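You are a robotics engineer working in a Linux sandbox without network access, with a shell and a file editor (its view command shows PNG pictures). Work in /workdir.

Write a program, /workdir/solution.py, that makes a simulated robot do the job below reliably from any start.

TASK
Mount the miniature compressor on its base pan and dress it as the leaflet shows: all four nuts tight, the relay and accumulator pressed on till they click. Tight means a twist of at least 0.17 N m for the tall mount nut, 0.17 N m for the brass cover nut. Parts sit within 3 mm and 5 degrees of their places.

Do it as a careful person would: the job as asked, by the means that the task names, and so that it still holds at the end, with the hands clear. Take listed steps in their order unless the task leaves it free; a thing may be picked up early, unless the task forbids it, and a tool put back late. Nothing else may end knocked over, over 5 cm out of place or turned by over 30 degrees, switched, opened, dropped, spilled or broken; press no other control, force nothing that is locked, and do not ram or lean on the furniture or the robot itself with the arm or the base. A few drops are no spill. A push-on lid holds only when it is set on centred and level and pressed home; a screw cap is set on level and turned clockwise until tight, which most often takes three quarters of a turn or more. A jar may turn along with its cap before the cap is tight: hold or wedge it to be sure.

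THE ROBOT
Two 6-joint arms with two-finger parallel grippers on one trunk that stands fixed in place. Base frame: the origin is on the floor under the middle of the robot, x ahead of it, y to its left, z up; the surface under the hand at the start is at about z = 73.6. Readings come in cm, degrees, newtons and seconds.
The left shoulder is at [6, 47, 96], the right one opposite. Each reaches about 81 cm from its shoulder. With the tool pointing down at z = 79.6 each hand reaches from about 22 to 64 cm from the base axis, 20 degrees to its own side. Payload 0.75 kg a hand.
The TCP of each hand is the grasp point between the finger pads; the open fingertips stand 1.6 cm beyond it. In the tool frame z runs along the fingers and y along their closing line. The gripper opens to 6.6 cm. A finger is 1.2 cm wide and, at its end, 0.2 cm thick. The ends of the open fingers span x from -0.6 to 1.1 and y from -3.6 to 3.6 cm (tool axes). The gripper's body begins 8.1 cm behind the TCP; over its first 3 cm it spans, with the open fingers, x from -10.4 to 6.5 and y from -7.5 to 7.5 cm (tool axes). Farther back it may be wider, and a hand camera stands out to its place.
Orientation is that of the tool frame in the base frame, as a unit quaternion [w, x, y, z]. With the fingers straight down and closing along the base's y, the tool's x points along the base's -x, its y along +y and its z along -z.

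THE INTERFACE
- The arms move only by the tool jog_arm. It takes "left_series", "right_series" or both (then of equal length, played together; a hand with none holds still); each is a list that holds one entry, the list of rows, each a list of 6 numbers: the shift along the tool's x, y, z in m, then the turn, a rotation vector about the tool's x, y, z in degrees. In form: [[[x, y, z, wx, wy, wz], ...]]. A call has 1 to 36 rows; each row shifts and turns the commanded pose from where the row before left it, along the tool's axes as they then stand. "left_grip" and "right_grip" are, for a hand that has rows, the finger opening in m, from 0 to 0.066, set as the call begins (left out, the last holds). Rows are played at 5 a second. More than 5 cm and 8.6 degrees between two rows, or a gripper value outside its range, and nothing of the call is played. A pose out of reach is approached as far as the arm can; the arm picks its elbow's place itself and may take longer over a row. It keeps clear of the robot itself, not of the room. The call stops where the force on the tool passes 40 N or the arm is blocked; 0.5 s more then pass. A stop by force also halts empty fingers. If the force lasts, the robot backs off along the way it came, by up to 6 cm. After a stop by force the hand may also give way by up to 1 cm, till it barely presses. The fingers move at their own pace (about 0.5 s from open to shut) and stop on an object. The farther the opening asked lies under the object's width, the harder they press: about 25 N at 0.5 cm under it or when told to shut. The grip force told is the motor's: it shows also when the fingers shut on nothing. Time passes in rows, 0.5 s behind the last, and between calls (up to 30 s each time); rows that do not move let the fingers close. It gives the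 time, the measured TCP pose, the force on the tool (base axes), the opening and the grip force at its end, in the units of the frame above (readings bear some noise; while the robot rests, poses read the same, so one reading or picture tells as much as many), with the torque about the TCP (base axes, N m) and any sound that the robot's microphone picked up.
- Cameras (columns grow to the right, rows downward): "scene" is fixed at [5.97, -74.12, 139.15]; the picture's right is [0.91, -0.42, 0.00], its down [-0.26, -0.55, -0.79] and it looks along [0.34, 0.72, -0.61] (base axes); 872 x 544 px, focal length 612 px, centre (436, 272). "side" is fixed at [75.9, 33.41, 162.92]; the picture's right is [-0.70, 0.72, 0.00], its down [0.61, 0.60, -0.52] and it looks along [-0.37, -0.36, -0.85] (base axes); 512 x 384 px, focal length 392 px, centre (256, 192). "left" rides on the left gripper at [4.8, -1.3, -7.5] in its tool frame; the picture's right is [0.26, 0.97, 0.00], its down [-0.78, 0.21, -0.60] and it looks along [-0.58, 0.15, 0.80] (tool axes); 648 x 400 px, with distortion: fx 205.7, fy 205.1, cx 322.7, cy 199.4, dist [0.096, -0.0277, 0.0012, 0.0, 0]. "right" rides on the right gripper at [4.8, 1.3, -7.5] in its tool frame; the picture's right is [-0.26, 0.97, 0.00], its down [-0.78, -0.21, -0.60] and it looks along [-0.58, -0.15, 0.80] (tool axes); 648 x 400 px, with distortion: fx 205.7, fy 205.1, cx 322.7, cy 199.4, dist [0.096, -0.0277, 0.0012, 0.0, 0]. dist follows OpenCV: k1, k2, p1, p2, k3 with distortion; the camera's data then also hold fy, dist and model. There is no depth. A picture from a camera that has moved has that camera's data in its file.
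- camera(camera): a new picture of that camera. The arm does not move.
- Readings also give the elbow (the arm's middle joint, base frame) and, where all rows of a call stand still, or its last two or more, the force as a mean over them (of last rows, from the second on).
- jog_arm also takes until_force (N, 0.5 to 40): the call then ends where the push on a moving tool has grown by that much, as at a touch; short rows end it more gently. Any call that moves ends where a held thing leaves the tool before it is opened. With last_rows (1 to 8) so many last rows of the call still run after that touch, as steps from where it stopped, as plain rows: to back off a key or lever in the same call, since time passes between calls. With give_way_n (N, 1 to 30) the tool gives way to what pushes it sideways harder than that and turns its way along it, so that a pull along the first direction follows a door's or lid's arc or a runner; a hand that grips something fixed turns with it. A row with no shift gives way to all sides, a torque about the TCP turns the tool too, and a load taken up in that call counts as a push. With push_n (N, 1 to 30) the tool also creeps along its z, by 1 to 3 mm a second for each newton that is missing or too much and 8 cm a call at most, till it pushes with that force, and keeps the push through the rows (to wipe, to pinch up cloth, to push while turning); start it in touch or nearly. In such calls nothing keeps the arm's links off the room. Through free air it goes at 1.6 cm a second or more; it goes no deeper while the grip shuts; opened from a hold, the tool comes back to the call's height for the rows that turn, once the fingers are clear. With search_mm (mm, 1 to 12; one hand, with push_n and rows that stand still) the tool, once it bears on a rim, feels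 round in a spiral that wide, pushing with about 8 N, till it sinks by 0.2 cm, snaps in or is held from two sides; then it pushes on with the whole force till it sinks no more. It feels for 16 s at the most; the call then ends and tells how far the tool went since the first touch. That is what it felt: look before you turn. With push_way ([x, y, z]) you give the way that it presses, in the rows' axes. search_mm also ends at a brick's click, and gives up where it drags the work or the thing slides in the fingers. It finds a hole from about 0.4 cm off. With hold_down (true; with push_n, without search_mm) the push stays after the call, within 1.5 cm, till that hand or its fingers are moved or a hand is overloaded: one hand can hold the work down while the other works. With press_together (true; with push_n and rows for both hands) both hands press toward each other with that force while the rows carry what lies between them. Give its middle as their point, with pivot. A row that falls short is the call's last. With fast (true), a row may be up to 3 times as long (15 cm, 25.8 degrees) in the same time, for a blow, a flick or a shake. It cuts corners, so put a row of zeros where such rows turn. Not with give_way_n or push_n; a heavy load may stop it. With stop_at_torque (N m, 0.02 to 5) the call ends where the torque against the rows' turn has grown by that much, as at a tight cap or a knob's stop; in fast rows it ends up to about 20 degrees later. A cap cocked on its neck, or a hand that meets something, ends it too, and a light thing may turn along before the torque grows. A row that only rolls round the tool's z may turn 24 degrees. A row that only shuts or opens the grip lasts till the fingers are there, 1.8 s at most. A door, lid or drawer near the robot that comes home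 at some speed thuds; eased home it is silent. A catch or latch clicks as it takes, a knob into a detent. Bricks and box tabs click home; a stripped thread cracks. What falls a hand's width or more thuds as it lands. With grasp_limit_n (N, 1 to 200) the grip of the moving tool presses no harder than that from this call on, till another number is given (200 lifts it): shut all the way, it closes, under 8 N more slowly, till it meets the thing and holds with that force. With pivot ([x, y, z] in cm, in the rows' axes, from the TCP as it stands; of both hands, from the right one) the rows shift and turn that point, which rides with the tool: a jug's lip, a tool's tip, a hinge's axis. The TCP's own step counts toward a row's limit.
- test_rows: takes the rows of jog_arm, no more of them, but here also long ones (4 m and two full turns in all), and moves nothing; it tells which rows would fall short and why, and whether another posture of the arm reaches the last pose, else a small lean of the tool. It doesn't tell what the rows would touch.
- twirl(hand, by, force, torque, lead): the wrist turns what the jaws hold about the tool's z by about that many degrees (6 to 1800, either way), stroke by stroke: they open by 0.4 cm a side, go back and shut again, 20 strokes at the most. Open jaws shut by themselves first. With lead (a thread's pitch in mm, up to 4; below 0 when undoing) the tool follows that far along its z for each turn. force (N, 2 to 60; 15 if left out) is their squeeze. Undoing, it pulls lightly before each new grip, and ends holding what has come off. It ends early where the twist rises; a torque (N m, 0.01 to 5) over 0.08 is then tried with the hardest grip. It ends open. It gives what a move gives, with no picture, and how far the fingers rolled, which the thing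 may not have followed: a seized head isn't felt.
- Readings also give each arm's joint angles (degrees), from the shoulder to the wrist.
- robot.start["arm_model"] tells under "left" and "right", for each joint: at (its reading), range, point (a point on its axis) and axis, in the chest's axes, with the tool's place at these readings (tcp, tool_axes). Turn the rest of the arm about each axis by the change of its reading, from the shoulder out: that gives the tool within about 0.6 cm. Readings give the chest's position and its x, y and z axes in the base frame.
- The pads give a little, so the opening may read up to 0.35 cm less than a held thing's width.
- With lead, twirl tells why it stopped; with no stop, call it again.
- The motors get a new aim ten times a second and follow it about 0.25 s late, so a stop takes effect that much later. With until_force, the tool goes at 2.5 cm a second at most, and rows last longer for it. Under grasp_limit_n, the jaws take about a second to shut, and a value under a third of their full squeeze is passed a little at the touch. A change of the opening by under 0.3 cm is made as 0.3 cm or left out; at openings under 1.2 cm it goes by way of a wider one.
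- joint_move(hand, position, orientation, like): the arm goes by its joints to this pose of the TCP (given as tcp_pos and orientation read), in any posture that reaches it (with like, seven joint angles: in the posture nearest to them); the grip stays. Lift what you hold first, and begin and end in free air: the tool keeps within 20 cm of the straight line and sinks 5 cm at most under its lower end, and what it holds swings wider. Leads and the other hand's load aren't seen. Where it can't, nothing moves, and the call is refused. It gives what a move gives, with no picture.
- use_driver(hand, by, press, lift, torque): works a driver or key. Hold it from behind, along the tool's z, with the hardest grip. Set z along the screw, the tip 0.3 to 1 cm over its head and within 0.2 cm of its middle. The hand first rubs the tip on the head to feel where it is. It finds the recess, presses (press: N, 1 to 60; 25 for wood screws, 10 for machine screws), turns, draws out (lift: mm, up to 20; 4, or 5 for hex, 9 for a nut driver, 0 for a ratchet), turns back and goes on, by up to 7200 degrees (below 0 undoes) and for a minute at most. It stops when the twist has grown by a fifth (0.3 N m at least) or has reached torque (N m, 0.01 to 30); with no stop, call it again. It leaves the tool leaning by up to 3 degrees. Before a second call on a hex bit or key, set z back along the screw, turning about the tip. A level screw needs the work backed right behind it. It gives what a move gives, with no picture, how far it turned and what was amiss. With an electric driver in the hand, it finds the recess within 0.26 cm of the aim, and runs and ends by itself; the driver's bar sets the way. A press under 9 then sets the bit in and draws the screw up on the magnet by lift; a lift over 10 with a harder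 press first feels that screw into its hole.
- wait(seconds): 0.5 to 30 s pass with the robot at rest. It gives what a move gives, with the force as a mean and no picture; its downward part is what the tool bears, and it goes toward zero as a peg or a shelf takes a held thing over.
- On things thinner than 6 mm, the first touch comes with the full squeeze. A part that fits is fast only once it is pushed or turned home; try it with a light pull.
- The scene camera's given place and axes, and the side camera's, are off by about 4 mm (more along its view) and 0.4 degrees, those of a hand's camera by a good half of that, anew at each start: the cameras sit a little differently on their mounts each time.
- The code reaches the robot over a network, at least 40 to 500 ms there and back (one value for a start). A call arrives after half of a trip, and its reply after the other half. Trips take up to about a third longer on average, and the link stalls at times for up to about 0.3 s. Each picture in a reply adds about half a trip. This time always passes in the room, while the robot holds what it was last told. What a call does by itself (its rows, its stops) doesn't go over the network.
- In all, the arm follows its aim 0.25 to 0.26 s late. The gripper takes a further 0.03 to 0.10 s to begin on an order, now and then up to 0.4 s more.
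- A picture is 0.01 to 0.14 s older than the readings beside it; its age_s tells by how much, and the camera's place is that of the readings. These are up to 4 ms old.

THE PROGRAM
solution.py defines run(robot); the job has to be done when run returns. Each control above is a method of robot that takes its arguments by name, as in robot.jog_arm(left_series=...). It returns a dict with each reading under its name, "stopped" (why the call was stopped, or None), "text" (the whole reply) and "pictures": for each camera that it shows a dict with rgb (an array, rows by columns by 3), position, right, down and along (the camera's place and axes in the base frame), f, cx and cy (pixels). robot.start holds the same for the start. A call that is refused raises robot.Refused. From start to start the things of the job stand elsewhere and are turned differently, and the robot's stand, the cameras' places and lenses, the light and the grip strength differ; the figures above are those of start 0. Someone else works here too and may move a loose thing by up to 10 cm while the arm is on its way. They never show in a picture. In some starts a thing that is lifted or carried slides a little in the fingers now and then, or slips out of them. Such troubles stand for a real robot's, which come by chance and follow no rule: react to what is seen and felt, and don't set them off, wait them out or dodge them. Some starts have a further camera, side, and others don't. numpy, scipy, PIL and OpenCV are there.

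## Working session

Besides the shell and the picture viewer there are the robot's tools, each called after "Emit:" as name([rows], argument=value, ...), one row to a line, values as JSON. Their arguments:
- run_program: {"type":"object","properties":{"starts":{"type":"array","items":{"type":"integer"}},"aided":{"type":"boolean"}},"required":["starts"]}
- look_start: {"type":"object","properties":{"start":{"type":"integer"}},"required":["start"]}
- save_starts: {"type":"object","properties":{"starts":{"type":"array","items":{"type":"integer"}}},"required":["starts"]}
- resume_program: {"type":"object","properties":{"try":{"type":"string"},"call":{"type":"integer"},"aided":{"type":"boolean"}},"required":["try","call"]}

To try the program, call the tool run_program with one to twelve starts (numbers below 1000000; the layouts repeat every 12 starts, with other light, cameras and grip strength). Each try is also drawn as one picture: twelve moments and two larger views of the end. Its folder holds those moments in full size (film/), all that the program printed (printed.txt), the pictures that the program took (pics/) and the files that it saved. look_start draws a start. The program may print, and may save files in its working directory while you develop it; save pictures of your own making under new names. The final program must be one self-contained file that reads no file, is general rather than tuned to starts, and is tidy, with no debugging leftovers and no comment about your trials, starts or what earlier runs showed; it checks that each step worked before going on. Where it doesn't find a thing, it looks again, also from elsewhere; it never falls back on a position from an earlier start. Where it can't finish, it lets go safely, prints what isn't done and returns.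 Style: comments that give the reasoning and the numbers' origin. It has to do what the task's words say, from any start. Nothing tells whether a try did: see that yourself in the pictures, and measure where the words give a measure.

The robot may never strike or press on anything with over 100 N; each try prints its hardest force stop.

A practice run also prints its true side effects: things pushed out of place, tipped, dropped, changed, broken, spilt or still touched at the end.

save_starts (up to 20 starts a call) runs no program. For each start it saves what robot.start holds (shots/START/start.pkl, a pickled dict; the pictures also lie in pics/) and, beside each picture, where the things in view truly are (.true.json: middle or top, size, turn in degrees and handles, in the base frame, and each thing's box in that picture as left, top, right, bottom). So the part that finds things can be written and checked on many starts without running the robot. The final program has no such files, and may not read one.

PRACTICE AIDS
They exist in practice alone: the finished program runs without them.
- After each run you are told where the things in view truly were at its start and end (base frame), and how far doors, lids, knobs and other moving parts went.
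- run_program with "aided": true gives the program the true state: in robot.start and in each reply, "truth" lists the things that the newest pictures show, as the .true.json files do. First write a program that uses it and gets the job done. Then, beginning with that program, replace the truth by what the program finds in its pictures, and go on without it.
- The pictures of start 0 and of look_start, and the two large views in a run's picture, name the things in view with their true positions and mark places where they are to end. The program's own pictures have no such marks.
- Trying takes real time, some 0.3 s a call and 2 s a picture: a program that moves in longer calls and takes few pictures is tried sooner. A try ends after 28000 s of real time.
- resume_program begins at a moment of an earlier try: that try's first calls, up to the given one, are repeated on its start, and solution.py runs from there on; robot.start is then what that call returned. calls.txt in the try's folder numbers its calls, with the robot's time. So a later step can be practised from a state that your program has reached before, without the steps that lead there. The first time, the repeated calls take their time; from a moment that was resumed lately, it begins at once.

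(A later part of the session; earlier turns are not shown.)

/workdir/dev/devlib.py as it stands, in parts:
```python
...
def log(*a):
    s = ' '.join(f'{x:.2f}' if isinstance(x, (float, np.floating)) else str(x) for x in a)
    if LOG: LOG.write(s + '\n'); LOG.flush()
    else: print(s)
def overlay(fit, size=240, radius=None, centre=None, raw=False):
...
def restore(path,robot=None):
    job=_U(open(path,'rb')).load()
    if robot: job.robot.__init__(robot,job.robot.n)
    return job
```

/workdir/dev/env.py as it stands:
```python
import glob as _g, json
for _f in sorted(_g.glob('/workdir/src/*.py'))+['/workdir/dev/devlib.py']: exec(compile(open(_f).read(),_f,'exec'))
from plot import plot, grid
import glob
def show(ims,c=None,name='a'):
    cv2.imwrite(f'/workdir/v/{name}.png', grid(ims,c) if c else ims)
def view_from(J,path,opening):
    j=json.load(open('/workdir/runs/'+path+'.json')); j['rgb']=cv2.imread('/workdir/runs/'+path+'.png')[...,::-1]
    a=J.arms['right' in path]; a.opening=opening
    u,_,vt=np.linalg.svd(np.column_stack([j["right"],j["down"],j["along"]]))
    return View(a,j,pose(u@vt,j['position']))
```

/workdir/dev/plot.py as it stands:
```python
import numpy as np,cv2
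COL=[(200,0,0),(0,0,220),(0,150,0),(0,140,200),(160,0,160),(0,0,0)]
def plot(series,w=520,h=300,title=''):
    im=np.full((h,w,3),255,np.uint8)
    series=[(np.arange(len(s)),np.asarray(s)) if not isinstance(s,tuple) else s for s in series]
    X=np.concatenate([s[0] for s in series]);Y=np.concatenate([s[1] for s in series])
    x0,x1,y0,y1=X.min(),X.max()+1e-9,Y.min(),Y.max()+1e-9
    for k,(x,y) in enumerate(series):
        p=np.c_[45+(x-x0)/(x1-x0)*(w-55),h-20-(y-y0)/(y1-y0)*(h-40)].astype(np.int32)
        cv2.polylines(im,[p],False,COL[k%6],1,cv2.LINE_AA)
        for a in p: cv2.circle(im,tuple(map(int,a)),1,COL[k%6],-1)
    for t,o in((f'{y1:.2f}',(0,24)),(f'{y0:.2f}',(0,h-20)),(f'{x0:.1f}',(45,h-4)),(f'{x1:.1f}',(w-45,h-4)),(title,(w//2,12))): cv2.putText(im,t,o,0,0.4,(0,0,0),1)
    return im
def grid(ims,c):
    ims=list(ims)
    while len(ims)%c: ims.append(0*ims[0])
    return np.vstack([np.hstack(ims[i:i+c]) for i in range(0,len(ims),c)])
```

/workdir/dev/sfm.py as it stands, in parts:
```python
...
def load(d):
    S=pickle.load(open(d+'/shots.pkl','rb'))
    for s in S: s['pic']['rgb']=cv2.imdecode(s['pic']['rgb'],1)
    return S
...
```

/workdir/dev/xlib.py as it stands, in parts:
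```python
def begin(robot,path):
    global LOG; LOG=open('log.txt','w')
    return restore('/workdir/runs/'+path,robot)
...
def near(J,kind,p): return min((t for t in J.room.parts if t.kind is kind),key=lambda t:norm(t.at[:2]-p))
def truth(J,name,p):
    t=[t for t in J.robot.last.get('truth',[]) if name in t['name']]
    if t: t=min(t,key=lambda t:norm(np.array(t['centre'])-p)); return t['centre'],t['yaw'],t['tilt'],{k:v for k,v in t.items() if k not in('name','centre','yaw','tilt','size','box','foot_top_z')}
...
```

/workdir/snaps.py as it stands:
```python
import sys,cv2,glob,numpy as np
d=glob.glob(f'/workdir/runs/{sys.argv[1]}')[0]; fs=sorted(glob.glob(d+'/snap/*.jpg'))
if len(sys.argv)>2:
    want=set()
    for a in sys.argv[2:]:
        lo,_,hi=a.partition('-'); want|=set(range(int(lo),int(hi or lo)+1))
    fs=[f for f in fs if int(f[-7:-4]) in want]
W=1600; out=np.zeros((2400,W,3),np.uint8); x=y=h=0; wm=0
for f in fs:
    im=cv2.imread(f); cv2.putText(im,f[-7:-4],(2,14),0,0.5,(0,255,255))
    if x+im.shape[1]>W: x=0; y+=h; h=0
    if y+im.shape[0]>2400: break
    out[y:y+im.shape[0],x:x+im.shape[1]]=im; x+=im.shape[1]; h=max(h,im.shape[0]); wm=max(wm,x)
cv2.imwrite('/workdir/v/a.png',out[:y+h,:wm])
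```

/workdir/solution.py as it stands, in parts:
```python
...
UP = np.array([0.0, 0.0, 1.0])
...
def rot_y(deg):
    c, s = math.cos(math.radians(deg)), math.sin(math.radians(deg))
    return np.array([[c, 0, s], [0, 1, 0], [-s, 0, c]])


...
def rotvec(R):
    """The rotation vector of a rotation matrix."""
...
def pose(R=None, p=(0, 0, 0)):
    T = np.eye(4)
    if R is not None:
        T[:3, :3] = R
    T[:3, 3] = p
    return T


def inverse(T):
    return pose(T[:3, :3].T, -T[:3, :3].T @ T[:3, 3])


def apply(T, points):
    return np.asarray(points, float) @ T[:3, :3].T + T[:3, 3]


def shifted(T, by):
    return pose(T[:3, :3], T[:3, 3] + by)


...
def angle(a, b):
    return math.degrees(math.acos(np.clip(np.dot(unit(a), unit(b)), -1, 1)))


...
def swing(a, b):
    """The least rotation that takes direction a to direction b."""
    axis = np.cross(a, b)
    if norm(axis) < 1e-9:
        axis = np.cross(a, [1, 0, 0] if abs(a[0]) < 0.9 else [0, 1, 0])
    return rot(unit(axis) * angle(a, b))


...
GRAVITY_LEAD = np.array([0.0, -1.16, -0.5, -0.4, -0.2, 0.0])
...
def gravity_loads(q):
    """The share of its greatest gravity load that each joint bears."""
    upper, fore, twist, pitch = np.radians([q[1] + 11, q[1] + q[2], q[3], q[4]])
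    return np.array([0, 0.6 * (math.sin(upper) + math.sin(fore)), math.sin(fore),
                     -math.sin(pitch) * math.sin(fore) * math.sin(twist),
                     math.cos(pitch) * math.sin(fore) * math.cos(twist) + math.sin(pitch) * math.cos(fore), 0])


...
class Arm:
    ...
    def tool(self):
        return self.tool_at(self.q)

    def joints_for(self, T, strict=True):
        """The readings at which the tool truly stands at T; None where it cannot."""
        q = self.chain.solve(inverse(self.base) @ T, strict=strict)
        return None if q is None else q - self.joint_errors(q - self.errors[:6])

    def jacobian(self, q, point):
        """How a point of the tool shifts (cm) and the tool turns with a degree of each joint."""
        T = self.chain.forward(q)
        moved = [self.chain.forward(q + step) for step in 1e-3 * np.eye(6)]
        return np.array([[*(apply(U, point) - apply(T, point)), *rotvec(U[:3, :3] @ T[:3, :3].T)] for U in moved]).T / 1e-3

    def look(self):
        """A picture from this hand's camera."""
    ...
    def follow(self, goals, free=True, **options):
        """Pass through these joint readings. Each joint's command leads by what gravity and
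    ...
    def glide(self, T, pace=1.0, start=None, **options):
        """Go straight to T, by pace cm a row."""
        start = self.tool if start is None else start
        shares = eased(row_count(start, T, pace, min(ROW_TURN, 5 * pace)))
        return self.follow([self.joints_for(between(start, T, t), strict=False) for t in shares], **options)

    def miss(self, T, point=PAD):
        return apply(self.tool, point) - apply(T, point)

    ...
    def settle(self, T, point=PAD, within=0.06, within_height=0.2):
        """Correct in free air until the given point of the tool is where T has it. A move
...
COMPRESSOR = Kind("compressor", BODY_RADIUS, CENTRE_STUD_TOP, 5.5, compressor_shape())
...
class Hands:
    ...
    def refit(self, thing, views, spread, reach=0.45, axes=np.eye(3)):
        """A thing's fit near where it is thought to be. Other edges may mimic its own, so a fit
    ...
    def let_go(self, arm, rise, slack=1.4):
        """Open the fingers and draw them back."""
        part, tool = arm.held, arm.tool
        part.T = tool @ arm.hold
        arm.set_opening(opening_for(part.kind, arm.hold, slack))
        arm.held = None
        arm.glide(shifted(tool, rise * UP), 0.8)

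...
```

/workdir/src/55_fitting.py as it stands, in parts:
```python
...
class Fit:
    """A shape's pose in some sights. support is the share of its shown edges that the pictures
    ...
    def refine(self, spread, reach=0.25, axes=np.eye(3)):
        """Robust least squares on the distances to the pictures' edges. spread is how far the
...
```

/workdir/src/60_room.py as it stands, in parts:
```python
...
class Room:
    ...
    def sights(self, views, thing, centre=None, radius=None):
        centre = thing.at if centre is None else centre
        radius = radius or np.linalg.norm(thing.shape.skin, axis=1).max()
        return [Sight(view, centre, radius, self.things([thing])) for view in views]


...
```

```bash
cd /workdir && ./lg 021_start7 | grep -v '^# .*[0-9] $' | cut -c1-360; python3 snaps.py 021_start7
```

```text
 refit compressor [ 0.05 0.01 -0.01] [-0.01 0.07 -0.36] 0.72 510 snap1
LEG protector [ 22.72 -36.44 75.27] right [ 0.17 0. -0.98] goal [ 48.84 -16.93 87.37] [ 0.01 -0. 1. ] cpu 1.11
 refit protector [ 0.21 0.18 -0. ] [-0.13 0.31 -0. ] 0.59 61 snap2
 take miss [-0.01 -0.07 -0.1 ]
 refit protector [ 0. -0.02 -0.04] [0.01 0.31 0. ] 0.71 39 snap3
 refit protector [ 0.08 0. -0.06] [-0.7 1.66 -0.1 ] 0.76 37 snap4
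 refit compressor [-0.03 -0. 0. ] [-0. -0. 0.06] 0.67 88 snap5
above [0.04 0.04 1.23]
CHECKPOINT above protector 492 cpu 1.37
h 0.65 [ 0.11 -0.15 0.75] [3.5 1. 2.9] 1.54 ([48.6, -16.7, 88.1], 2)
h 0.35 [ 0.11 -0.13 0.58] [2. 0.4 6.9] 1.54 ([48.6, -16.7, 87.9], 2)
# 495 j r 2 {'push_n': 10, 'search_mm': 2, 'push_way': [-0.121, 0.008, 0.992]} 1000.00 [48.38, -16.07, 88.75] F [0.1, 1.2, 5.9] w 1.54 33.00 stopped in row 2 (right hand): it sank and bears again, or is held from two sides; the commanded pose is now the measured one | the right tool went since the first touch: [-0.02, 0.28, -0.53] | stopped in row 2 (right h
search [0.09 0.11 0.06] [0.1 1.2 5.9] ([48.6, -16.4, 87.4], 2)
 refit protector [-0.01 -0.03 -0.17] [-0.04 -0.52 0.01] 0.74 39 snap6
[ 0.06 -1.4 8.68] ([48.6, -16.4, 87.4], 93.0, 2, {}) ([50.1, -15.3, 84.3], -104.0, 0, {'handles': [[48.9, -15.0, 84.0]]})
CHECKPOINT protector 498 cpu 1.49
 refit compressor [-0. 0.01 -0.01] [-0.05 -0.03 -0.04] 0.58 362 snap7
LEG relay [48.3 5.26 76.58] left [-0.17 0. -0.98] stop [37.8 -0.47 76.5 ] [ 0. -0. 1.] cpu 2.07
 refit relay [-0.02 0. -0. ] [ 0.03 0.05 -0. ] 0.73 56 snap8
 take miss [ 0.02 -0.08 0.07]
 refit relay [-0.02 0.01 0.07] [ 0.66 0.7 -0.13] 0.76 36 snap9
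 set down miss [0.09 0.02 0.09]
LEG relay [37.89 -0.45 76.59] right [-0.17 0. -0.98] goal [ 49.56 -14.01 87.41] [ 0.01 -0. 1. ] cpu 2.54
 refit relay [ 0.1 0.03 -0. ] [-0.12 0.15 -0. ] 0.75 55 snap10
 take miss [ 0.01 0.06 -0.09]
 refit relay [-0.04 -0.02 0. ] [-0.82 1.57 0.16] 0.72 39 snap11
 refit relay [-0.06 -0. 0.06] [-0.06 3.17 0.02] 0.75 36 snap12
 refit compressor [ 0.01 -0.01 0. ] [ 0. 0. -0.03] 0.66 164 snap13
above [ 0.05 -0.01 1.14]
CHECKPOINT above relay 538 cpu 2.75
h 0.70 [ 0.1 -0.03 0.69] [-3. -1.4 0.1] 1.99 ([49.3, -13.7, 88.0], 5)
h 0.40 [ 0.1 -0.05 0.63] [-1.8 -1.8 2.5] 1.99 ([49.3, -13.7, 88.0], 5)
h 0.10 [ 0.14 -0.01 0.53] [-2.3 -1.1 12.2] 1.99 ([49.3, -13.6, 87.9], 4)
h -0.20 [0.13 0.01 0.5 ] [-5.1 -2.6 13.3] 1.99 ([49.3, -13.6, 87.9], 4)
h -0.50 [0.2 0.05 0.45] [-4.6 -3.5 14.8] 1.99 ([49.3, -13.6, 87.8], 2)
h -0.80 [0.14 0.1 0.29] [-6.3 -4.9 16. ] 1.99 ([49.2, -13.6, 87.7], 0)
h -1.10 [0.17 0.11 0.23] [-8.8 -5.7 18.5] 1.99 ([49.3, -13.5, 87.6], 1)
h -1.40 [0.2 0.17 0.17] [-6.7 -5.3 20.4] 1.99 ([49.3, -13.5, 87.6], 6)
# 547 j r 4 1103.00 [49.43, -13.53, 88.69] F [-8.9, -6.8, 20.4] w 1.99 33.50 | heard: snap
h -1.70 [0.24 0.17 0.03] [-8.9 -6.8 20.4] 1.99 ([49.3, -13.5, 87.4], 7)
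 refit relay [-0. 0.03 -0.04] [-0.47 -0.06 -0.02] 0.70 30 snap14
[0.14 1.72 8.85] ([49.3, -13.5, 87.4], 90.0, 7, {}) ([50.2, -15.3, 84.3], -104.0, 0, {'handles': [[48.9, -15.0, 84.0]]})
CHECKPOINT relay 551 cpu 2.84
 refit compressor [0.04 0.03 0.01] [-0.13 0.04 -0.24] 0.64 325 snap15
LEG cover [ 22.82 -45.18 76.46] right [ 0.34 0. -0.94] goal [ 49.24 -15.43 87.87] [ 0.01 -0. 1. ] cpu 3.34
 refit cover [0.12 0.04 0.01] [-0.11 -0.09 -0.11] 0.55 50 snap16
 take miss [ 0.08 0.01 -0.12]
 refit cover [-0.02 -0.01 -0.09] [ 0.05 -1.62 0.02] 0.67 44 snap17
 refit cover [ 0.04 0. -0.08] [0.12 0.58 0.05] 0.75 44 snap18
 refit compressor [ 0.14 -0.13 -0. ] [0. 0. 0.07] 0.69 13 snap19
above [ 0. -0.02 4.2 ]
CHECKPOINT above terminal 572 cpu 3.54
h 3.80 [0.03 0.07 3.66] [-2.9 -2.3 -0.3] 5.63 ([49.1, -15.1, 91.6], 1)
h 3.50 [-0.05 -0.03 3.17] [3.3 4.4 1. ] 5.63 ([49.0, -15.2, 91.1], 1)
h 3.20 [0.03 0.09 3.14] [2.9 2.1 1.1] 5.63 ([49.1, -15.1, 91.0], 0)
h 2.90 [0.05 0. 2.87] [0.3 0. 1.1] 5.63 ([49.1, -15.1, 90.8], 1)
h 2.60 [-0.08 -0.09 2.27] [-5.4 -5.4 -0.9] 5.63 ([49.0, -15.2, 90.1], 1)
h 2.30 [-0. 0. 2.05] [4.5 4.6 0.1] 5.63 ([49.1, -15.1, 89.9], 1)
h 2.00 [0.05 0.11 1.99] [6.2 7.1 2.5] 5.63 ([49.1, -15.1, 89.9], 0)
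h 1.70 [-0.02 0.16 1.73] [3.4 5. 0.6] 5.63 ([49.0, -15.0, 89.6], 1)
h 1.40 [-0.09 0.16 1.39] [-1.7 -0.5 1.4] 5.63 ([49.0, -15.0, 89.3], 1)
h 1.10 [-0.01 0.16 1.09] [0.3 1.1 2.1] 5.63 ([49.0, -15.0, 89.0], 1)
h 0.80 [0.02 0.17 0.87] [-1.8 -0.2 4.1] 5.63 ([49.1, -15.0, 88.8], 0)
h 0.50 [-0.05 0.15 0.42] [-1.2 -0.4 1.1] 5.63 ([49.0, -15.0, 88.3], 1)
h 0.20 [-0.06 0.14 0.15] [-1.3 -1.4 0.3] 5.63 ([49.0, -15.0, 88.0], 1)
h -0.10 [-0.11 0.15 -0.1 ] [-4.6 -2.8 2.7] 5.63 ([48.9, -15.0, 87.8], 1)
h -0.40 [-0.02 0.19 -0.1 ] [-3.7 -2. 7.1] 5.63 ([49.0, -15.0, 87.8], 0)
 refit cover [-0.04 -0.07 -0.01] [-0.08 0.46 0. ] 0.66 44 snap20
[-0.12 0.08 9.21] ([49.0, -15.0, 87.8], -89.0, 0, {}) ([50.2, -15.3, 84.3], -104.0, 0, {'handles': [[48.9, -15.0, 84.0]]})
CHECKPOINT terminal 591 cpu 3.65
LEG brass nut [31.82 -7.9 75.33] right [ 0. 0. -1.] goal [ 49.4 -15.57 90.16] [ 0.01 -0. 1. ] cpu 4.07
 refit brass nut [ 0.02 0.02 -0. ] [ 0.1 -0.17 0. ] 0.63 64 snap21
 take miss [ 0.02 -0.01 0.07]
 refit brass nut [-0.09 -0.02 0.07] [ 0.01 4.66 -0. ] 0.67 45 snap22
 refit brass nut [ 0.01 -0.02 -0.04] [-0.4 -1.48 0.03] 0.60 45 snap23
 refit compressor [-0.14 0.02 -0. ] [-0. -0. 0.03] 0.58 56 snap24
above [-0.01 -0.02 1.27]
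CHECKPOINT above brass 605 cpu 4.30
h 0.80 [-0.07 0.03 0.55] [-3.5 -2.7 -2.3] 2.24 ([48.9, -15.0, 90.7], 0)
h 0.50 [-0.03 0.05 0.5 ] [4.6 2.5 4.2] 2.24 ([48.9, -15.0, 90.7], 0)
h 0.20 [0.05 0.08 0.51] [ 1.7 1.1 10.2] 2.24 ([48.9, -15.0, 90.7], 0)
CHECKPOINT brass on 609 cpu 4.32
```

```bash
cd /workdir && cat dev/stiff.py; grep '# 495' runs/021_start7/log.txt; cd dev && cat > t9.py <<'E'
from env import *
D=pickle.load(open('../runs/018_start7/d.pkl','rb'))
X=np.array([d[0] for d in D]);Y=np.array([d[1] for d in D])
show([plot([(X[:,j],Y[:,j])],title=str(j)) for j in range(6)],3)
print([np.polyfit(np.radians(X[:,j]),Y[:,j],1) for j in range(6)])
E
python3 t9.py
```

```text
import pickle,numpy as np,cv2
from plot import *
from kin import *
J=[0,1,3,4,5,6]
def jac(h,q):
    T=fk(h,q); c=[]
    for j in J:
        q2=np.array(q,float); q2[j]+=1e-3; U=fk(h,q2); c.append(np.r_[(U[:3,3]-T[:3,3])/100,np.radians(rvec(U[:3,:3]@T[:3,:3].T))]/np.radians(1e-3))
    return np.array(c).T
S=pickle.load(open('../runs/007_start0/shots.pkl','rb'))
ims=[]
for h in SIGN:
    E=[];Tq=[]
    for s in S:
        r=s['r']; q=ik(h,read_pose(r,h)); qc=ik(h,s['cmd'][h])
        if q is None or qc is None: continue
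        E.append((qc-q)[J]); Tq.append(-jac(h,q).T@np.r_[r[h+'_force'],r[h+'_moment']])
    E=np.array(E);Tq=np.array(Tq)
    for j in range(6):
        o=np.argsort(E[:,j]); ims.append(plot([(E[o,j],Tq[o,j])],260,200,title=h+str(j))); p=np.polyfit(E[:,j],Tq[:,j],1); print(h,j,p[0]*57.3,p[1],np.std(Tq[:,j]-np.polyval(p,E[:,j])))
cv2.imwrite('../v/a.png',grid(ims,6))
     # 495 jog_arm r 2 {'push_n': 10, 'search_mm': 2, 'push_way': [-0.12142447818032667, 0.00801130380666082, 0.9925683427905369]} 1000.00 [48.38, -16.07, 88.75] F [0.1, 1.2, 5.9] w 1.54 33.00 stopped in row 2 (right hand): it sank and bears again, or is held from two sides; the commanded pose is now the measured one right joints allow a turn about the tool's z of: [240.0, -100.0] | the right tool went since the first touch: [-0.02, 0.28, -0.53] | stopped in row 2 (right hand): it sank and bears again, or is held from two sides; the commanded pose is now the measured one
[array([62.9,  0.1]), array([148.08,   2.72]), array([31.6 ,  0.42]), array([84.35, -0.18]), array([12.66, -0.34]), array([6.67, 0.02])]
```

View /workdir/v/a.png

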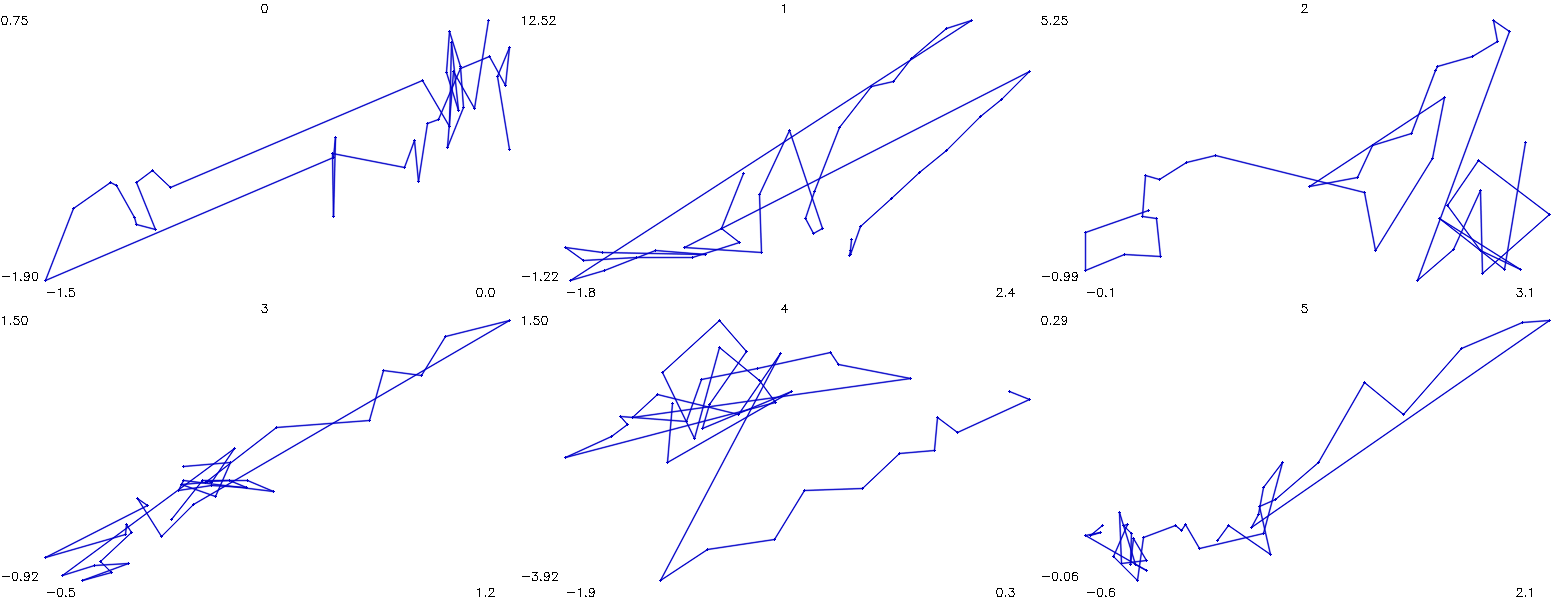

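```bash
cd /workdir && cat > dev/e12.py <<'E'
def run(robot):
    J=begin(robot,'021_start7/ck_538.pkl'); R=J.room
    c=near(J,COMPRESSOR,[0,0]); a=J.arms[1]; m=a.held; name='relay'
    a.hold=pose(rot_y(-4.5)@a.hold[:3,:3],a.hold[:3,3])
    P=a.tool@a.hold; T=c.T@pose(None,[0,1.5,8.85]); T=pose(swing(P[:3,2],T[:3,2])@P[:3,:3],T[:3,3]); tool=T@inverse(a.hold); pt=apply(a.hold,m.kind.foot)
    a.glide(shifted(tool,UP*1.1),0.3); a.settle(shifted(tool,UP*1.1),pt); log('above',a.miss(tool,pt),truth(J,name,c.at)[::2])
    a.glide(shifted(tool,UP*0.4),0.2,free=False); log('touch',a.miss(tool,pt),truth(J,name,c.at)[::2])
    K=np.array([63,300,260,80,80,9.]); D=[]
    for f in list(range(4,40,3))+[20,10,0]:
        h=max(0,a.miss(tool,pt)[2]); q=a.joints_for(shifted(tool,UP*h))
        tau=a.jacobian(q,pt)[:3].T@(-f*UP)*0.573
        r=a.follow([q+np.degrees(tau/K)]*4,free=False)
        D.append((a.command-a.q-GRAVITY_LEAD*gravity_loads(a.q),-(a.jacobian(a.q,np.zeros(3))*np.array([[.573]*3+[1]*3]).T).T@np.r_[a.force,a.moment]))
        log(f,a.miss(tool,pt),rotvec(inverse(tool)@a.tool),a.force,truth(J,name,c.at)[::2],truth(J,'miniat',c.at)[::2],tau,*D[-1])
    pickle.dump(D,open('d.pkl','wb'))
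    J.let_go(a,5,1.0); log(truth(J,name,c.at))
E
cat src/*.py dev/devlib.py dev/xlib.py dev/e12.py > solution.py
```

```text
(no output)
```

Emit:
resume_program(try="021_start7", call=538, aided=true)

```text
start 7: the program ran to its end; ended at 1132 s after 29 calls; force stops 0; side effects: none; picture: runs/022_start7/film.png
truly, at the start (base frame, cm): miniature compressor middle [41.6, -39.4, 81.3], turned -96.0 degrees; black rubber mount middle [42.7, 4.0, 76.4], turned 0.0 degrees; red rubber bush middle [50.5, 14.3, 76.3], turned -109.0 degrees; black rubber mount middle [48.6, 23.5, 76.0], turned -47.0 degrees; red rubber bush middle [43.5, 18.9, 76.3], turned 150.0 degrees; black rubber mount middle [35.4, 6.4, 76.0], turned -133.0 degrees; red rubber bush middle [56.0, 2.6, 76.3], turned -103.0 degrees; overload protector middle [22.6, -36.1, 75.6], turned 17.0 degrees; round terminal cover middle [22.8, -44.9, 76.6], turned 163.0 degrees; tall mount nut middle [59.7, 16.0, 76.8], turned -11.0 degrees; tall mount nut middle [40.4, 13.7, 76.8], turned -144.0 degrees; tall mount nut middle [67.7, 13.4, 76.8], turned -30.0 degrees; suction accumulator middle [26.8, -16.0, 76.1], turned 177.0 degrees; blue start relay middle [47.8, 5.7, 76.5], turned 105.0 degrees; brass cover nut middle [31.4, -7.6, 75.4], turned 174.0 degrees; beige kit board middle [46.0, -14.2, 75.7], turned -104.0 degrees
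truly, at the end (base frame, cm): miniature compressor middle [50.1, -15.4, 84.3], turned -104.0 degrees; black rubber mount middle [46.9, -8.1, 77.6], turned -46.0 degrees; red rubber bush middle [47.0, -8.0, 79.6], turned -105.0 degrees; black rubber mount middle [55.8, -16.8, 77.6], turned 139.0 degrees; red rubber bush middle [43.9, -20.1, 79.6], turned 136.0 degrees; black rubber mount middle [43.8, -20.2, 77.6], turned -31.0 degrees; red rubber bush middle [55.9, -16.8, 79.6], turned 160.0 degrees; overload protector middle [48.5, -16.5, 87.4], turned 91.0 degrees; round terminal cover middle [22.7, -44.9, 76.6], turned 163.0 degrees; tall mount nut middle [59.6, 15.9, 76.8], turned -11.0 degrees; tall mount nut middle [43.8, -20.1, 81.7], turned 163.0 degrees; tall mount nut middle [67.7, 13.4, 76.8], turned -30.0 degrees; suction accumulator middle [43.8, -13.8, 85.0], turned -121.0 degrees; blue start relay middle [49.0, -13.8, 88.0], turned 94.0 degrees; brass cover nut middle [31.4, -7.6, 75.4], turned 174.0 degrees; base pan middle [50.2, -13.8, 78.3], turned -104.0 degrees
```

```bash
cd /workdir && ./lg 022_start7 | grep -v '^# .*[0-9] $' | cut -c1-360; cd dev; sed -i s/018_/022_/ t9.py; python3 t9.py
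```

```text
above [-0.06 0.12 1.2 ] ([48.9, -13.7, 88.6], 0)
touch [0.04 0.11 0.63] ([49.0, -13.7, 88.0], 1)
4 [0.04 0.11 0.63] [-0.1 -0.41 -0.61] [3. 3.9 9.7] ([49.0, -13.7, 88.0], 1) ([50.1, -15.3, 84.3], 0) [ 0. 2.18 1.29 -0.03 0.13 -0. ] [-0.77 1.17 0.8 -0.2 0.87 0.07] [-0.72 5.86 4.68 -0.24 1.49 0.06]
7 [0.03 0.1 0.63] [-0.14 -0.3 -0.61] [1.3 3.7 7.5] ([49.0, -13.7, 88.0], 1) ([50.1, -15.3, 84.3], 0) [ 0. 3.82 2.25 -0.05 0.22 -0. ] [-0.77 1.43 1.13 -0.24 0.77 0.08] [-1.21 4.59 3.59 -0.47 1.15 0.05]
10 [0.03 0.09 0.63] [-0.14 -0.3 -0.61] [ 2.3 4.4 10.6] ([49.0, -13.7, 88.0], 1) ([50.1, -15.3, 84.3], 0) [ 0. 5.46 3.21 -0.07 0.32 -0. ] [-0.76 1.75 1.32 -0.26 0.85 0.09] [-1.17 6.38 4.94 -0.43 1.5 0.05]
13 [0.03 0.1 0.62] [-0.29 -0.24 -0.59] [ 1.2 3.6 14.4] ([49.0, -13.7, 88.0], 1) ([50.1, -15.3, 84.3], 0) [ 0. 7.09 4.18 -0.1 0.41 -0. ] [-0.7 1.98 1.67 -0.44 0.78 0.2 ] [-1.18 8.34 5.75 -0.4 1.33 0.05]
16 [0.02 0.1 0.62] [-0.29 -0.24 -0.59] [ 2. 3.1 16.4] ([49.0, -13.7, 88.0], 1) ([50.1, -15.4, 84.3], 0) [ 0. 8.73 5.14 -0.12 0.51 -0. ] [-0.68 2.31 1.87 -0.45 0.85 0.19] [-0.69 9.46 6.5 -0.32 1.47 0.04]
19 [0.02 0.08 0.61] [-0.03 -0.26 -0.62] [ 2.8 4.4 18.3] ([49.0, -13.7, 88.0], 1) ([50.1, -15.4, 84.3], 0) [ 0. 10.37 6.11 -0.14 0.6 -0. ] [-0.78 2.69 1.94 -0.18 1.06 0. ] [-0.98 10.62 7.54 -0.43 1.85 0.03]
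22 [0.02 0.08 0.6 ] [-0.08 -0.15 -0.61] [ 4.6 6.8 20.3] ([49.0, -13.7, 88.0], 1) ([50.1, -15.4, 84.3], 0) [ 0. 12. 7.07 -0.16 0.7 -0. ] [-0.78 2.93 2.3 -0.22 0.94 0.01] [-1.42 11.84 8.9 -0.59 2.4 0.04]
25 [-0.03 0.09 0.57] [-0.08 -0.16 -0.61] [ 8.2 8. 25.7] ([48.9, -13.7, 88.0], 2) ([50.1, -15.4, 84.3], 0) [ 0. 13.64 8.04 -0.19 0.79 -0. ] [-0.83 3.3 2.37 -0.23 1.1 -0.03] [-0.72 14.78 11.39 -0.41 3.04 0.02]
28 [-0.04 0.09 0.56] [-0.08 -0.16 -0.61] [ 4.1 5.9 24.5] ([48.9, -13.7, 88.0], 3) ([50.1, -15.4, 84.3], 0) [ 0. 15.28 9. -0.21 0.89 -0. ] [-0.86 3.64 2.57 -0.24 1.15 -0.04] [-1.19 14.07 10. -0.54 2.36 0.03]
31 [-0.07 0.05 0.45] [-0.12 -0.05 -0.61] [ 8.6 9.6 31.7] ([48.9, -13.7, 88.0], 4) ([50.1, -15.4, 84.3], 0) [ 0. 16.91 9.96 -0.23 0.98 -0. ] [-0.86 3.9 2.69 -0.3 1.26 0.01] [-1.29 18.08 13.6 -0.58 3.41 0.04]
34 [-0.1 0.02 0.35] [-0.13 -0.05 -0.76] [ 7.9 9.2 32. ] ([48.9, -13.7, 88.0], 5) ([50.1, -15.4, 84.3], 0) [ 0. 18.55 10.92 -0.25 1.08 -0. ] [-0.86 4.31 2.75 -0.33 1.38 0.19] [-1.35 18.3 13.59 -0.63 3.37 0.04]
37 [-0.12 0.01 0.24] [-0.14 -0.05 -0.77] [ 7.9 9.6 34.3] ([48.9, -13.7, 88.0], 5) ([50.1, -15.4, 84.3], 0) [ 0. 20.19 11.87 -0.27 1.17 -0. ] [-0.88 4.66 2.88 -0.35 1.5 0.19] [-1.53 19.53 14.35 -0.69 3.45 0.05]
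20 [-0.15 -0.04 0.18] [-0.03 -0.01 -0.78] [ 0.1 2.7 19.9] ([48.9, -13.8, 88.0], 5) ([50.1, -15.4, 84.3], 0) [ 0. 10.91 6.41 -0.15 0.63 -0. ] [-0.92 3. 1.57 -0.13 1.07 0.12] [-1.18 11.19 7.08 -0.41 1.19 0.07]
10 [-0.15 -0.03 0.19] [-0.1 0.2 -0.62] [-1.1 -0.1 14.7] ([48.9, -13.8, 88.0], 5) ([50.1, -15.4, 84.3], 0) [ 0. 5.46 3.21 -0.07 0.32 -0. ] [-0.94 1.84 1.24 -0.11 0.35 -0.02] [-0.32 8.13 4.64 -0.16 0.47 0.02]
0 [-0.15 -0.02 0.19] [-0.1 0.2 -0.62] [-2.3 0.1 6.3] ([48.9, -13.8, 88.0], 5) ([50.1, -15.4, 84.3], 0) [0. 0. 0. 0. 0. 0.] [-0.96 0.78 0.11 -0.06 -0.05 -0.02] [-0.81 3.14 1.35 -0.39 -0.33 -0.02]
([49.0, -13.8, 88.0], 94.0, 2, {})
[array([-17.11,  -1.3 ]), array([247.46,  -0.48]), array([270.06,  -0.69]), array([24.88, -0.34]), array([150.39,  -0.55]), array([8.31, 0.03])]
```

```bash
cd /workdir && ./lg 022_start7 539 552 | cut -c1-120; cat > dev/e12.py <<'E'
def run(robot):
    J=begin(robot,'021_start7/ck_538.pkl'); R=J.room
    c=near(J,COMPRESSOR,[0,0]); a=J.arms[1]; m=a.held; name='relay'
    def rep(s): P=a.tool@a.hold; t=truth(J,name,c.at); log(s,t[0]-P[:3,3],t[2],'lean',angle(a.tool[:3,2],-UP),a.q,gravity_loads(a.q))
    rep('start'); T0=a.tool
    for h in (1,2,3): a.glide(shifted(T0,UP*h),0.5); rep(h)
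    T0=shifted(T0,UP*3); C=pose(None,a.hold[:3,3])
    for d in (-3,-6,-9,-12,-9,-6,-3,0,3,6,9,12,15,18,12,6,0):
        a.glide(T0@C@pose(rot_y(d))@inverse(C),0.3); rep(d); J.refit(c,[a.look()],[.3,.3,.1,.01,.01,.01])
E
cat src/*.py dev/devlib.py dev/xlib.py dev/e12.py > solution.py
```

```text
# 539 j r 6 1091.40 [49.24, -13.45, 89.86] F [-3.4, -3.3, -0.7] w 1.99 33.00 
# 540 j r 1 1092.40 [49.24, -13.45, 89.86] F [-3.3, -1.5, -0.4] w 1.99 33.20 
# 541 j r 1 1093.40 [49.24, -13.45, 89.86] F [-2.8, -0.6, -0.3] w 1.99 32.90 
# 542 j r 1 1094.30 [49.24, -13.45, 89.86] F [-2.6, 0.5, 0.1] w 1.99 32.60 
# 543 j r 1 1095.30 [49.24, -13.45, 89.86] F [-0.4, -0.4, 0.9] w 1.99 32.80 
# 544 j r 1 1096.20 [49.23, -13.45, 89.87] F [-3.6, -0.7, -1.4] w 1.99 33.60 
# 545 j r 1 1097.20 [49.22, -13.44, 89.87] F [-0.2, 2.2, -0.1] w 1.99 33.30 
# 546 j r 1 1098.10 [49.22, -13.45, 89.87] F [-1.9, 0.4, 0.1] w 1.99 33.00 
# 547 j r 1 1099.10 [49.22, -13.45, 89.87] F [-2.0, 0.8, -0.2] w 1.99 33.20 
# 548 j r 1 1100.00 [49.22, -13.45, 89.87] F [-0.7, 2.7, 0.2] w 1.99 33.00 
# 549 j r 1 1101.00 [49.23, -13.45, 89.87] F [0.7, 4.0, 0.2] w 1.99 33.40 
above [-0.06 0.12 1.2 ] ([48.9, -13.7, 88.6], 0)
# 550 j r 7 1103.10 [49.33, -13.46, 89.3] F [0.0, 2.0, 4.8] w 1.99 33.20 
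touch [0.04 0.11 0.63] ([49.0, -13.7, 88.0], 1)
# 551 j r 4 1104.70 [49.33, -13.47, 89.3] F [3.0, 3.9, 9.7] w 1.99 33.00 
4 [0.04 0.11 0.63] [-0.1 -0.41 -0.61] [3. 3.9 9.7] ([49.0, -13.7, 88.0], 1) ([50.1, -15.3, 84.3], 0) [ 0. 2.18 1.29 -0.0
# 552 j r 4 1106.20 [49.32, -13.47, 89.3] F [1.3, 3.7, 7.5] w 1.99 32.60 
7 [0.03 0.1 0.63] [-0.14 -0.3 -0.61] [1.3 3.7 7.5] ([49.0, -13.7, 88.0], 1) ([50.1, -15.3, 84.3], 0) [ 0. 3.82 2.25 -0.0
```

Emit:
resume_program(try="021_start7", call=538, aided=true)

```text
start 7: the program ran to its end; ended at 1132 s after 37 calls; force stops 0; side effects: start relay is still touched; picture: runs/023_start7/film.png
truly, at the start (base frame, cm): miniature compressor middle [41.6, -39.4, 81.3], turned -96.0 degrees; black rubber mount middle [42.7, 4.0, 76.4], turned 0.0 degrees; red rubber bush middle [50.5, 14.3, 76.3], turned -109.0 degrees; black rubber mount middle [48.6, 23.5, 76.0], turned -47.0 degrees; red rubber bush middle [43.5, 18.9, 76.3], turned 150.0 degrees; black rubber mount middle [35.4, 6.4, 76.0], turned -133.0 degrees; red rubber bush middle [56.0, 2.6, 76.3], turned -103.0 degrees; overload protector middle [22.6, -36.1, 75.6], turned 17.0 degrees; round terminal cover middle [22.8, -44.9, 76.6], turned 163.0 degrees; tall mount nut middle [59.7, 16.0, 76.8], turned -11.0 degrees; tall mount nut middle [40.4, 13.7, 76.8], turned -144.0 degrees; tall mount nut middle [67.7, 13.4, 76.8], turned -30.0 degrees; suction accumulator middle [26.8, -16.0, 76.1], turned 177.0 degrees; blue start relay middle [47.8, 5.7, 76.5], turned 105.0 degrees; brass cover nut middle [31.4, -7.6, 75.4], turned 174.0 degrees; beige kit board middle [46.0, -14.2, 75.7], turned -104.0 degrees
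truly, at the end (base frame, cm): miniature compressor middle [50.1, -15.3, 84.3], turned -104.0 degrees; black rubber mount middle [46.9, -8.1, 77.6], turned -46.0 degrees; red rubber bush middle [47.0, -8.0, 79.6], turned -105.0 degrees; black rubber mount middle [55.8, -16.7, 77.6], turned 139.0 degrees; red rubber bush middle [43.9, -20.1, 79.6], turned 136.0 degrees; black rubber mount middle [43.8, -20.1, 77.6], turned -31.0 degrees; red rubber bush middle [55.9, -16.7, 79.6], turned 160.0 degrees; overload protector middle [48.6, -16.5, 87.4], turned 91.0 degrees; round terminal cover middle [22.7, -44.9, 76.6], turned 163.0 degrees; tall mount nut middle [59.7, 16.0, 76.8], turned -11.0 degrees; tall mount nut middle [43.9, -20.1, 81.7], turned 162.0 degrees; tall mount nut middle [67.7, 13.4, 76.8], turned -30.0 degrees; suction accumulator middle [43.8, -13.8, 85.0], turned -121.0 degrees; blue start relay middle [49.0, -13.8, 91.4], turned 91.0 degrees; brass cover nut middle [31.4, -7.6, 75.4], turned 174.0 degrees; base pan middle [50.2, -13.7, 78.3], turned -104.0 degrees
```

```bash
cd /workdir && ./lg 023_start7 | grep -v '^# .*[0-9] $' | cut -c1-200
```

```text
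start [-0.62 0.45 0.15] 6 lean 15.12 [ 36.48 32.18 75.5 3.59 57.82 -11.5 ] [ 0. 0.98 0.95 -0.05 0.25 0. ]
1 [-0.62 0.17 -0.04] 5 lean 15.52 [ 36.64 31.38 74.97 3.71 58.76 -11.59] [ 0. 0.98 0.96 -0.05 0.26 0. ]
2 [-0.63 0.17 -0.06] 5 lean 15.30 [ 36.46 31.02 73.53 3.75 60.79 -11.67] [ 0. 0.98 0.97 -0.06 0.25 0. ]
3 [-0.57 0.18 -0.1 ] 5 lean 15.29 [ 36.24 30.31 72.7 3.73 62.35 -11.63] [ 0. 0.98 0.97 -0.06 0.25 0. ]
-3 [-0.57 0.25 -0.14] 8 lean 18.03 [ 36.25 28.5 76.39 3.91 57.71 -11.46] [ 0. 0.96 0.97 -0.06 0.3 0. ]
 refit compressor [ 0.01 0.01 -0.01] [-0. -0. -0.] 0.67 158 snap1
-6 [-0.59 0.17 -0.06] 11 lean 21.00 [ 36.2 26.64 80.13 4.63 52.89 -12.13] [ 0. 0.94 0.96 -0.06 0.35 0. ]
 refit compressor [ 0.02 0.01 -0.01] [-0. -0. -0.] 0.68 154 snap2
-9 [-0.63 0.21 -0.16] 14 lean 24.07 [ 35.82 24.94 83.78 6.02 48.02 -13.76] [ 0. 0.92 0.95 -0.07 0.39 0. ]
 refit compressor [ 0.02 0. -0.03] [-0. -0. -0.] 0.69 146 snap3
-12 [-0.56 0.2 -0.17] 17 lean 27.05 [ 35.44 23.7 86.9 7.64 43.31 -15.29] [ 0. 0.9 0.94 -0.09 0.43 0. ]
 refit compressor [ 0.02 0.01 -0.01] [-0. -0. -0.] 0.68 137 snap4
-9 [-0.62 0.21 -0.14] 14 lean 24.18 [ 35.87 24.87 83.95 5.91 47.78 -13.41] [ 0. 0.92 0.95 -0.07 0.39 0. ]
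 refit compressor [ 0.02 0.02 -0.02] [-0. -0. -0.] 0.67 146 snap5
-6 [-0.59 0.21 -0.11] 11 lean 21.24 [ 36.09 26.58 80.2 5.16 52.73 -12.9 ] [ 0. 0.94 0.96 -0.07 0.35 0. ]
 refit compressor [ 0.01 0.02 -0.01] [-0. -0. -0.] 0.69 152 snap6
-3 [-0.56 0.17 -0.12] 8 lean 18.15 [ 36.16 28.57 76.34 4.43 57.64 -12.28] [ 0. 0.96 0.97 -0.06 0.3 0. ]
 refit compressor [ 0.02 0.01 -0.01] [-0. -0. -0.] 0.68 158 snap7
0 [-0.6 0.16 -0.02] 5 lean 15.17 [ 36.55 30.39 72.5 3.27 62.52 -11.15] [ 0. 0.98 0.97 -0.05 0.25 0. ]
 refit compressor [ 0.01 -0. -0.02] [-0. -0. -0.] 0.69 160 snap8
3 [-0.64 0.23 -0.07] 2 lean 12.38 [ 36.68 32.54 68.47 2.82 67.17 -10.72] [ 0. 1. 0.98 -0.04 0.2 0. ]
 refit compressor [ 0. -0. -0.01] [-0. -0. -0.] 0.68 163 snap9
6 [-0.64 0.21 -0. ] 1 lean 9.17 [ 36.72 35.16 63.48 2.27 72.71 -10.33] [ 0. 1.03 0.99 -0.04 0.15 0. ]
 refit compressor [-0.01 -0.01 -0.01] [-0. -0. -0.] 0.64 166 snap10
9 [-0.59 0.24 -0.05] 4 lean 6.24 [37.03 37.52 59.01 1.82 77.73 -9.87] [ 0. 1.05 0.99 -0.03 0.1 0. ]
 refit compressor [-0.01 -0.01 -0. ] [-0. -0. -0.] 0.64 162 snap11
12 [-0.57 0.19 0.01] 7 lean 2.87 [37.18 40.84 53.04 1.18 83.72 -9.59] [ 0. 1.07 1. -0.02 0.04 0. ]
 refit compressor [ 0.03 -0.02 -0.01] [-0. -0. -0.] 0.63 159 snap12
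15 [-0.58 0.19 -0.02] 10 lean 0.24 [37.29 43.78 47.62 0.89 88.85 -9.51] [ 0. 1.09 1. -0.02 -0. 0. ]
 refit compressor [ 0.03 0. -0. ] [-0. 0. -0.] 0.62 159 snap13
18 [-0.56 0.26 0.04] 13 lean 2.64 [37.71 47.19 41.31 0.29 94.5 -9.2 ] [ 0. 1.11 1. -0.01 -0.05 0. ]
 refit compressor [0.02 0.03 0. ] [ 0. 0. -0.] 0.55 158 snap14
12 [-0.58 0.2 0.02] 7 lean 2.69 [37.24 41.04 53.06 1.35 83.68 -9.8 ] [ 0. 1.07 1. -0.02 0.04 0. ]
 refit compressor [ 0.02 0. -0.01] [-0. -0. -0.] 0.62 159 snap15
6 [-0.58 0.24 -0.01] 1 lean 8.92 [ 36.91 35.23 63.7 2.19 72.67 -10.24] [ 0. 1.03 0.99 -0.04 0.15 0. ]
 refit compressor [ 0.03 -0.02 -0. ] [-0. -0. -0.] 0.64 164 snap16
0 [-0.59 0.22 -0.09] 5 lean 15.01 [ 36.53 30.61 72.35 3.44 62.64 -11.12] [ 0. 0.98 0.97 -0.05 0.25 0. ]
 refit compressor [-0. -0.01 -0.01] [-0. -0. -0.] 0.68 161 snap17
```

```bash
cd /workdir && ./lg 021_start7 522 540 | cut -c1-120; ls runs/023_start7/pics | head -4;  ls runs/021_start7/pics | grep 53; cd dev; cat > t9.py <<'E'
from env import *
J=restore('../runs/021_start7/ck_538.pkl'); a=J.arms[1]; ims=[]
for p in sorted(glob.glob('../runs/021_start7/pics/5[23]*right.png'))[-2:]+sorted(glob.glob('../runs/023_start7/pics/*right.png'))[::8]:
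    v=view_from(J,p[8:-4],2.0); a.held.T=v.tool@a.hold
    f=Fit(a.held.shape,a.held.T,J.room.sights([v],a.held)); ims+=overlay(f,310)
    for i in range(3): f.refine([.3,.05,.3,2,8,2],.15,v.tool[:3,:3])
    H=inverse(v.tool)@f.T; print(p,H[:3,3],H[:3,2],f.support)
print(a.hold,a.errors); show(ims,5)
E
python3 t9.py
```

```text
# 522 j l 4 {'left_grip': 0.035} 1055.30 [37.78, 0.15, 77.95] F [-0.2, -1.1, 0.0] w 3.53 0.00 
# 523 j l 7 1057.40 [37.8, 0.21, 81.36] F [-0.3, -0.3, -4.2] w 3.53 0.00 
LEG relay [37.89 -0.45 76.59] right [-0.17 0. -0.98] goal [ 49.56 -14.01 87.41] [ 0.01 -0. 1. ] cpu 2.54
# 524 j l 25 1063.50 [33.67, 51.72, 109.49] F [4.4, 1.1, 2.3] w 3.53 0.00 
# 525 j r 29 1070.10 [37.18, -0.51, 81.69] F [-0.1, 1.2, 1.7] w 2.66 0.20 
# 526 j r 4 {'right_grip': 0.04} 1071.90 [37.14, -0.55, 81.59] F [-0.4, -1.6, 1.6] w 4.06 0.00 
 refit relay [ 0.1 0.03 -0. ] [-0.12 0.15 -0. ] 0.75 55 snap10
# 528 j r 4 {'right_grip': 0.035} 1073.80 [37.43, -0.28, 80.18] F [-3.0, -4.5, 0.1] w 3.44 0.00 
# 529 j r 7 1076.00 [37.66, -0.01, 78.2] F [-0.5, -2.5, 1.4] w 3.44 0.00 
# 530 j r 3 1077.30 [37.64, -0.1, 77.85] F [-2.8, -4.6, 1.2] w 3.44 0.10 
 take miss [ 0.01 0.06 -0.09]
# 531 j r 4 {'grasp_limit_n': 200, 'right_grip': 0.0} 1079.10 [37.68, -0.13, 77.84] F [-0.8, -2.1, 0.3] w 1.99 33.00 
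# 532 j r 8 1081.40 [37.65, -0.31, 80.09] F [1.5, 1.0, -3.5] w 1.99 33.10 
 refit relay [-0.04 -0.02 0. ] [-0.82 1.57 0.16] 0.72 39 snap11
# 534 j r 9 1084.40 [49.38, -13.38, 92.36] F [6.3, 4.4, -1.5] w 1.99 32.90 
 refit relay [-0.06 -0. 0.06] [-0.06 3.17 0.02] 0.75 36 snap12
 refit compressor [ 0.01 -0.01 0. ] [ 0. 0. -0.03] 0.66 164 snap13
# 536 j r 8 1087.20 [49.13, -13.69, 89.74] F [6.4, 4.0, -0.6] w 1.99 33.10 
# 537 j r 1 1088.10 [49.14, -13.68, 89.74] F [5.0, 4.4, -1.3] w 1.99 33.00 
# 538 j r 1 1089.00 [49.28, -13.68, 89.81] F [6.1, 4.2, -0.7] w 1.99 33.00 
above [ 0.05 -0.01 1.14]
CHECKPOINT above relay 538 cpu 2.75
# 539 j r 4 1090.60 [49.34, -13.69, 89.36] F [-3.0, -1.4, 0.1] w 1.99 33.00 
h 0.70 [ 0.1 -0.03 0.69] [-3. -1.4 0.1] 1.99 ([49.3, -13.7, 88.0], 5)
# 540 j r 4 1092.20 [49.34, -13.71, 89.3] F [-1.8, -1.8, 2.5] w 1.99 32.50 
h 0.40 [ 0.1 -0.05 0.63] [-1.8 -1.8 2.5] 1.99 ([49.3, -13.7, 88.0], 5)
612_right.json
612_right.png
614_right.json
614_right.png
531_right.json
531_right.png
534_right.json
534_right.png
../runs/021_start7/pics/531_right.png [ 0.35 -0.02  1.2 ] [-0.28 -0.02 -0.96] 0.2899370409551659
../runs/021_start7/pics/534_right.png [ 0.4 -0.   1.1] [-0.25 -0.02 -0.97] 0.27490936807736155
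../runs/023_start7/pics/612_right.png [ 0.56 -0.04  1.38] [-0.27 -0.02 -0.96] 0.7225602187551193
../runs/023_start7/pics/628_right.png [ 0.59 -0.03  1.34] [-0.25 -0.01 -0.97] 0.7002221202042854
../runs/023_start7/pics/644_right.png [ 0.58 -0.04  1.36] [-0.27 -0.03 -0.96] 0.7194983924276189
[[ 0.68  0.69 -0.26  0.36]
 [ 0.71 -0.71 -0.01 -0.01]
 [-0.19 -0.17 -0.97  1.33]
 [ 0.    0.    0.    1.  ]] [-0.18 -0.21  0.05 -0.96 -0.43  1.29 -0.02  0.13 -0.01  0.09 -0.   -0.02 -0.   -0.06 -0.01 -0.1  -0.14 -0.09 -0.01 -0.2  -0.16]
```

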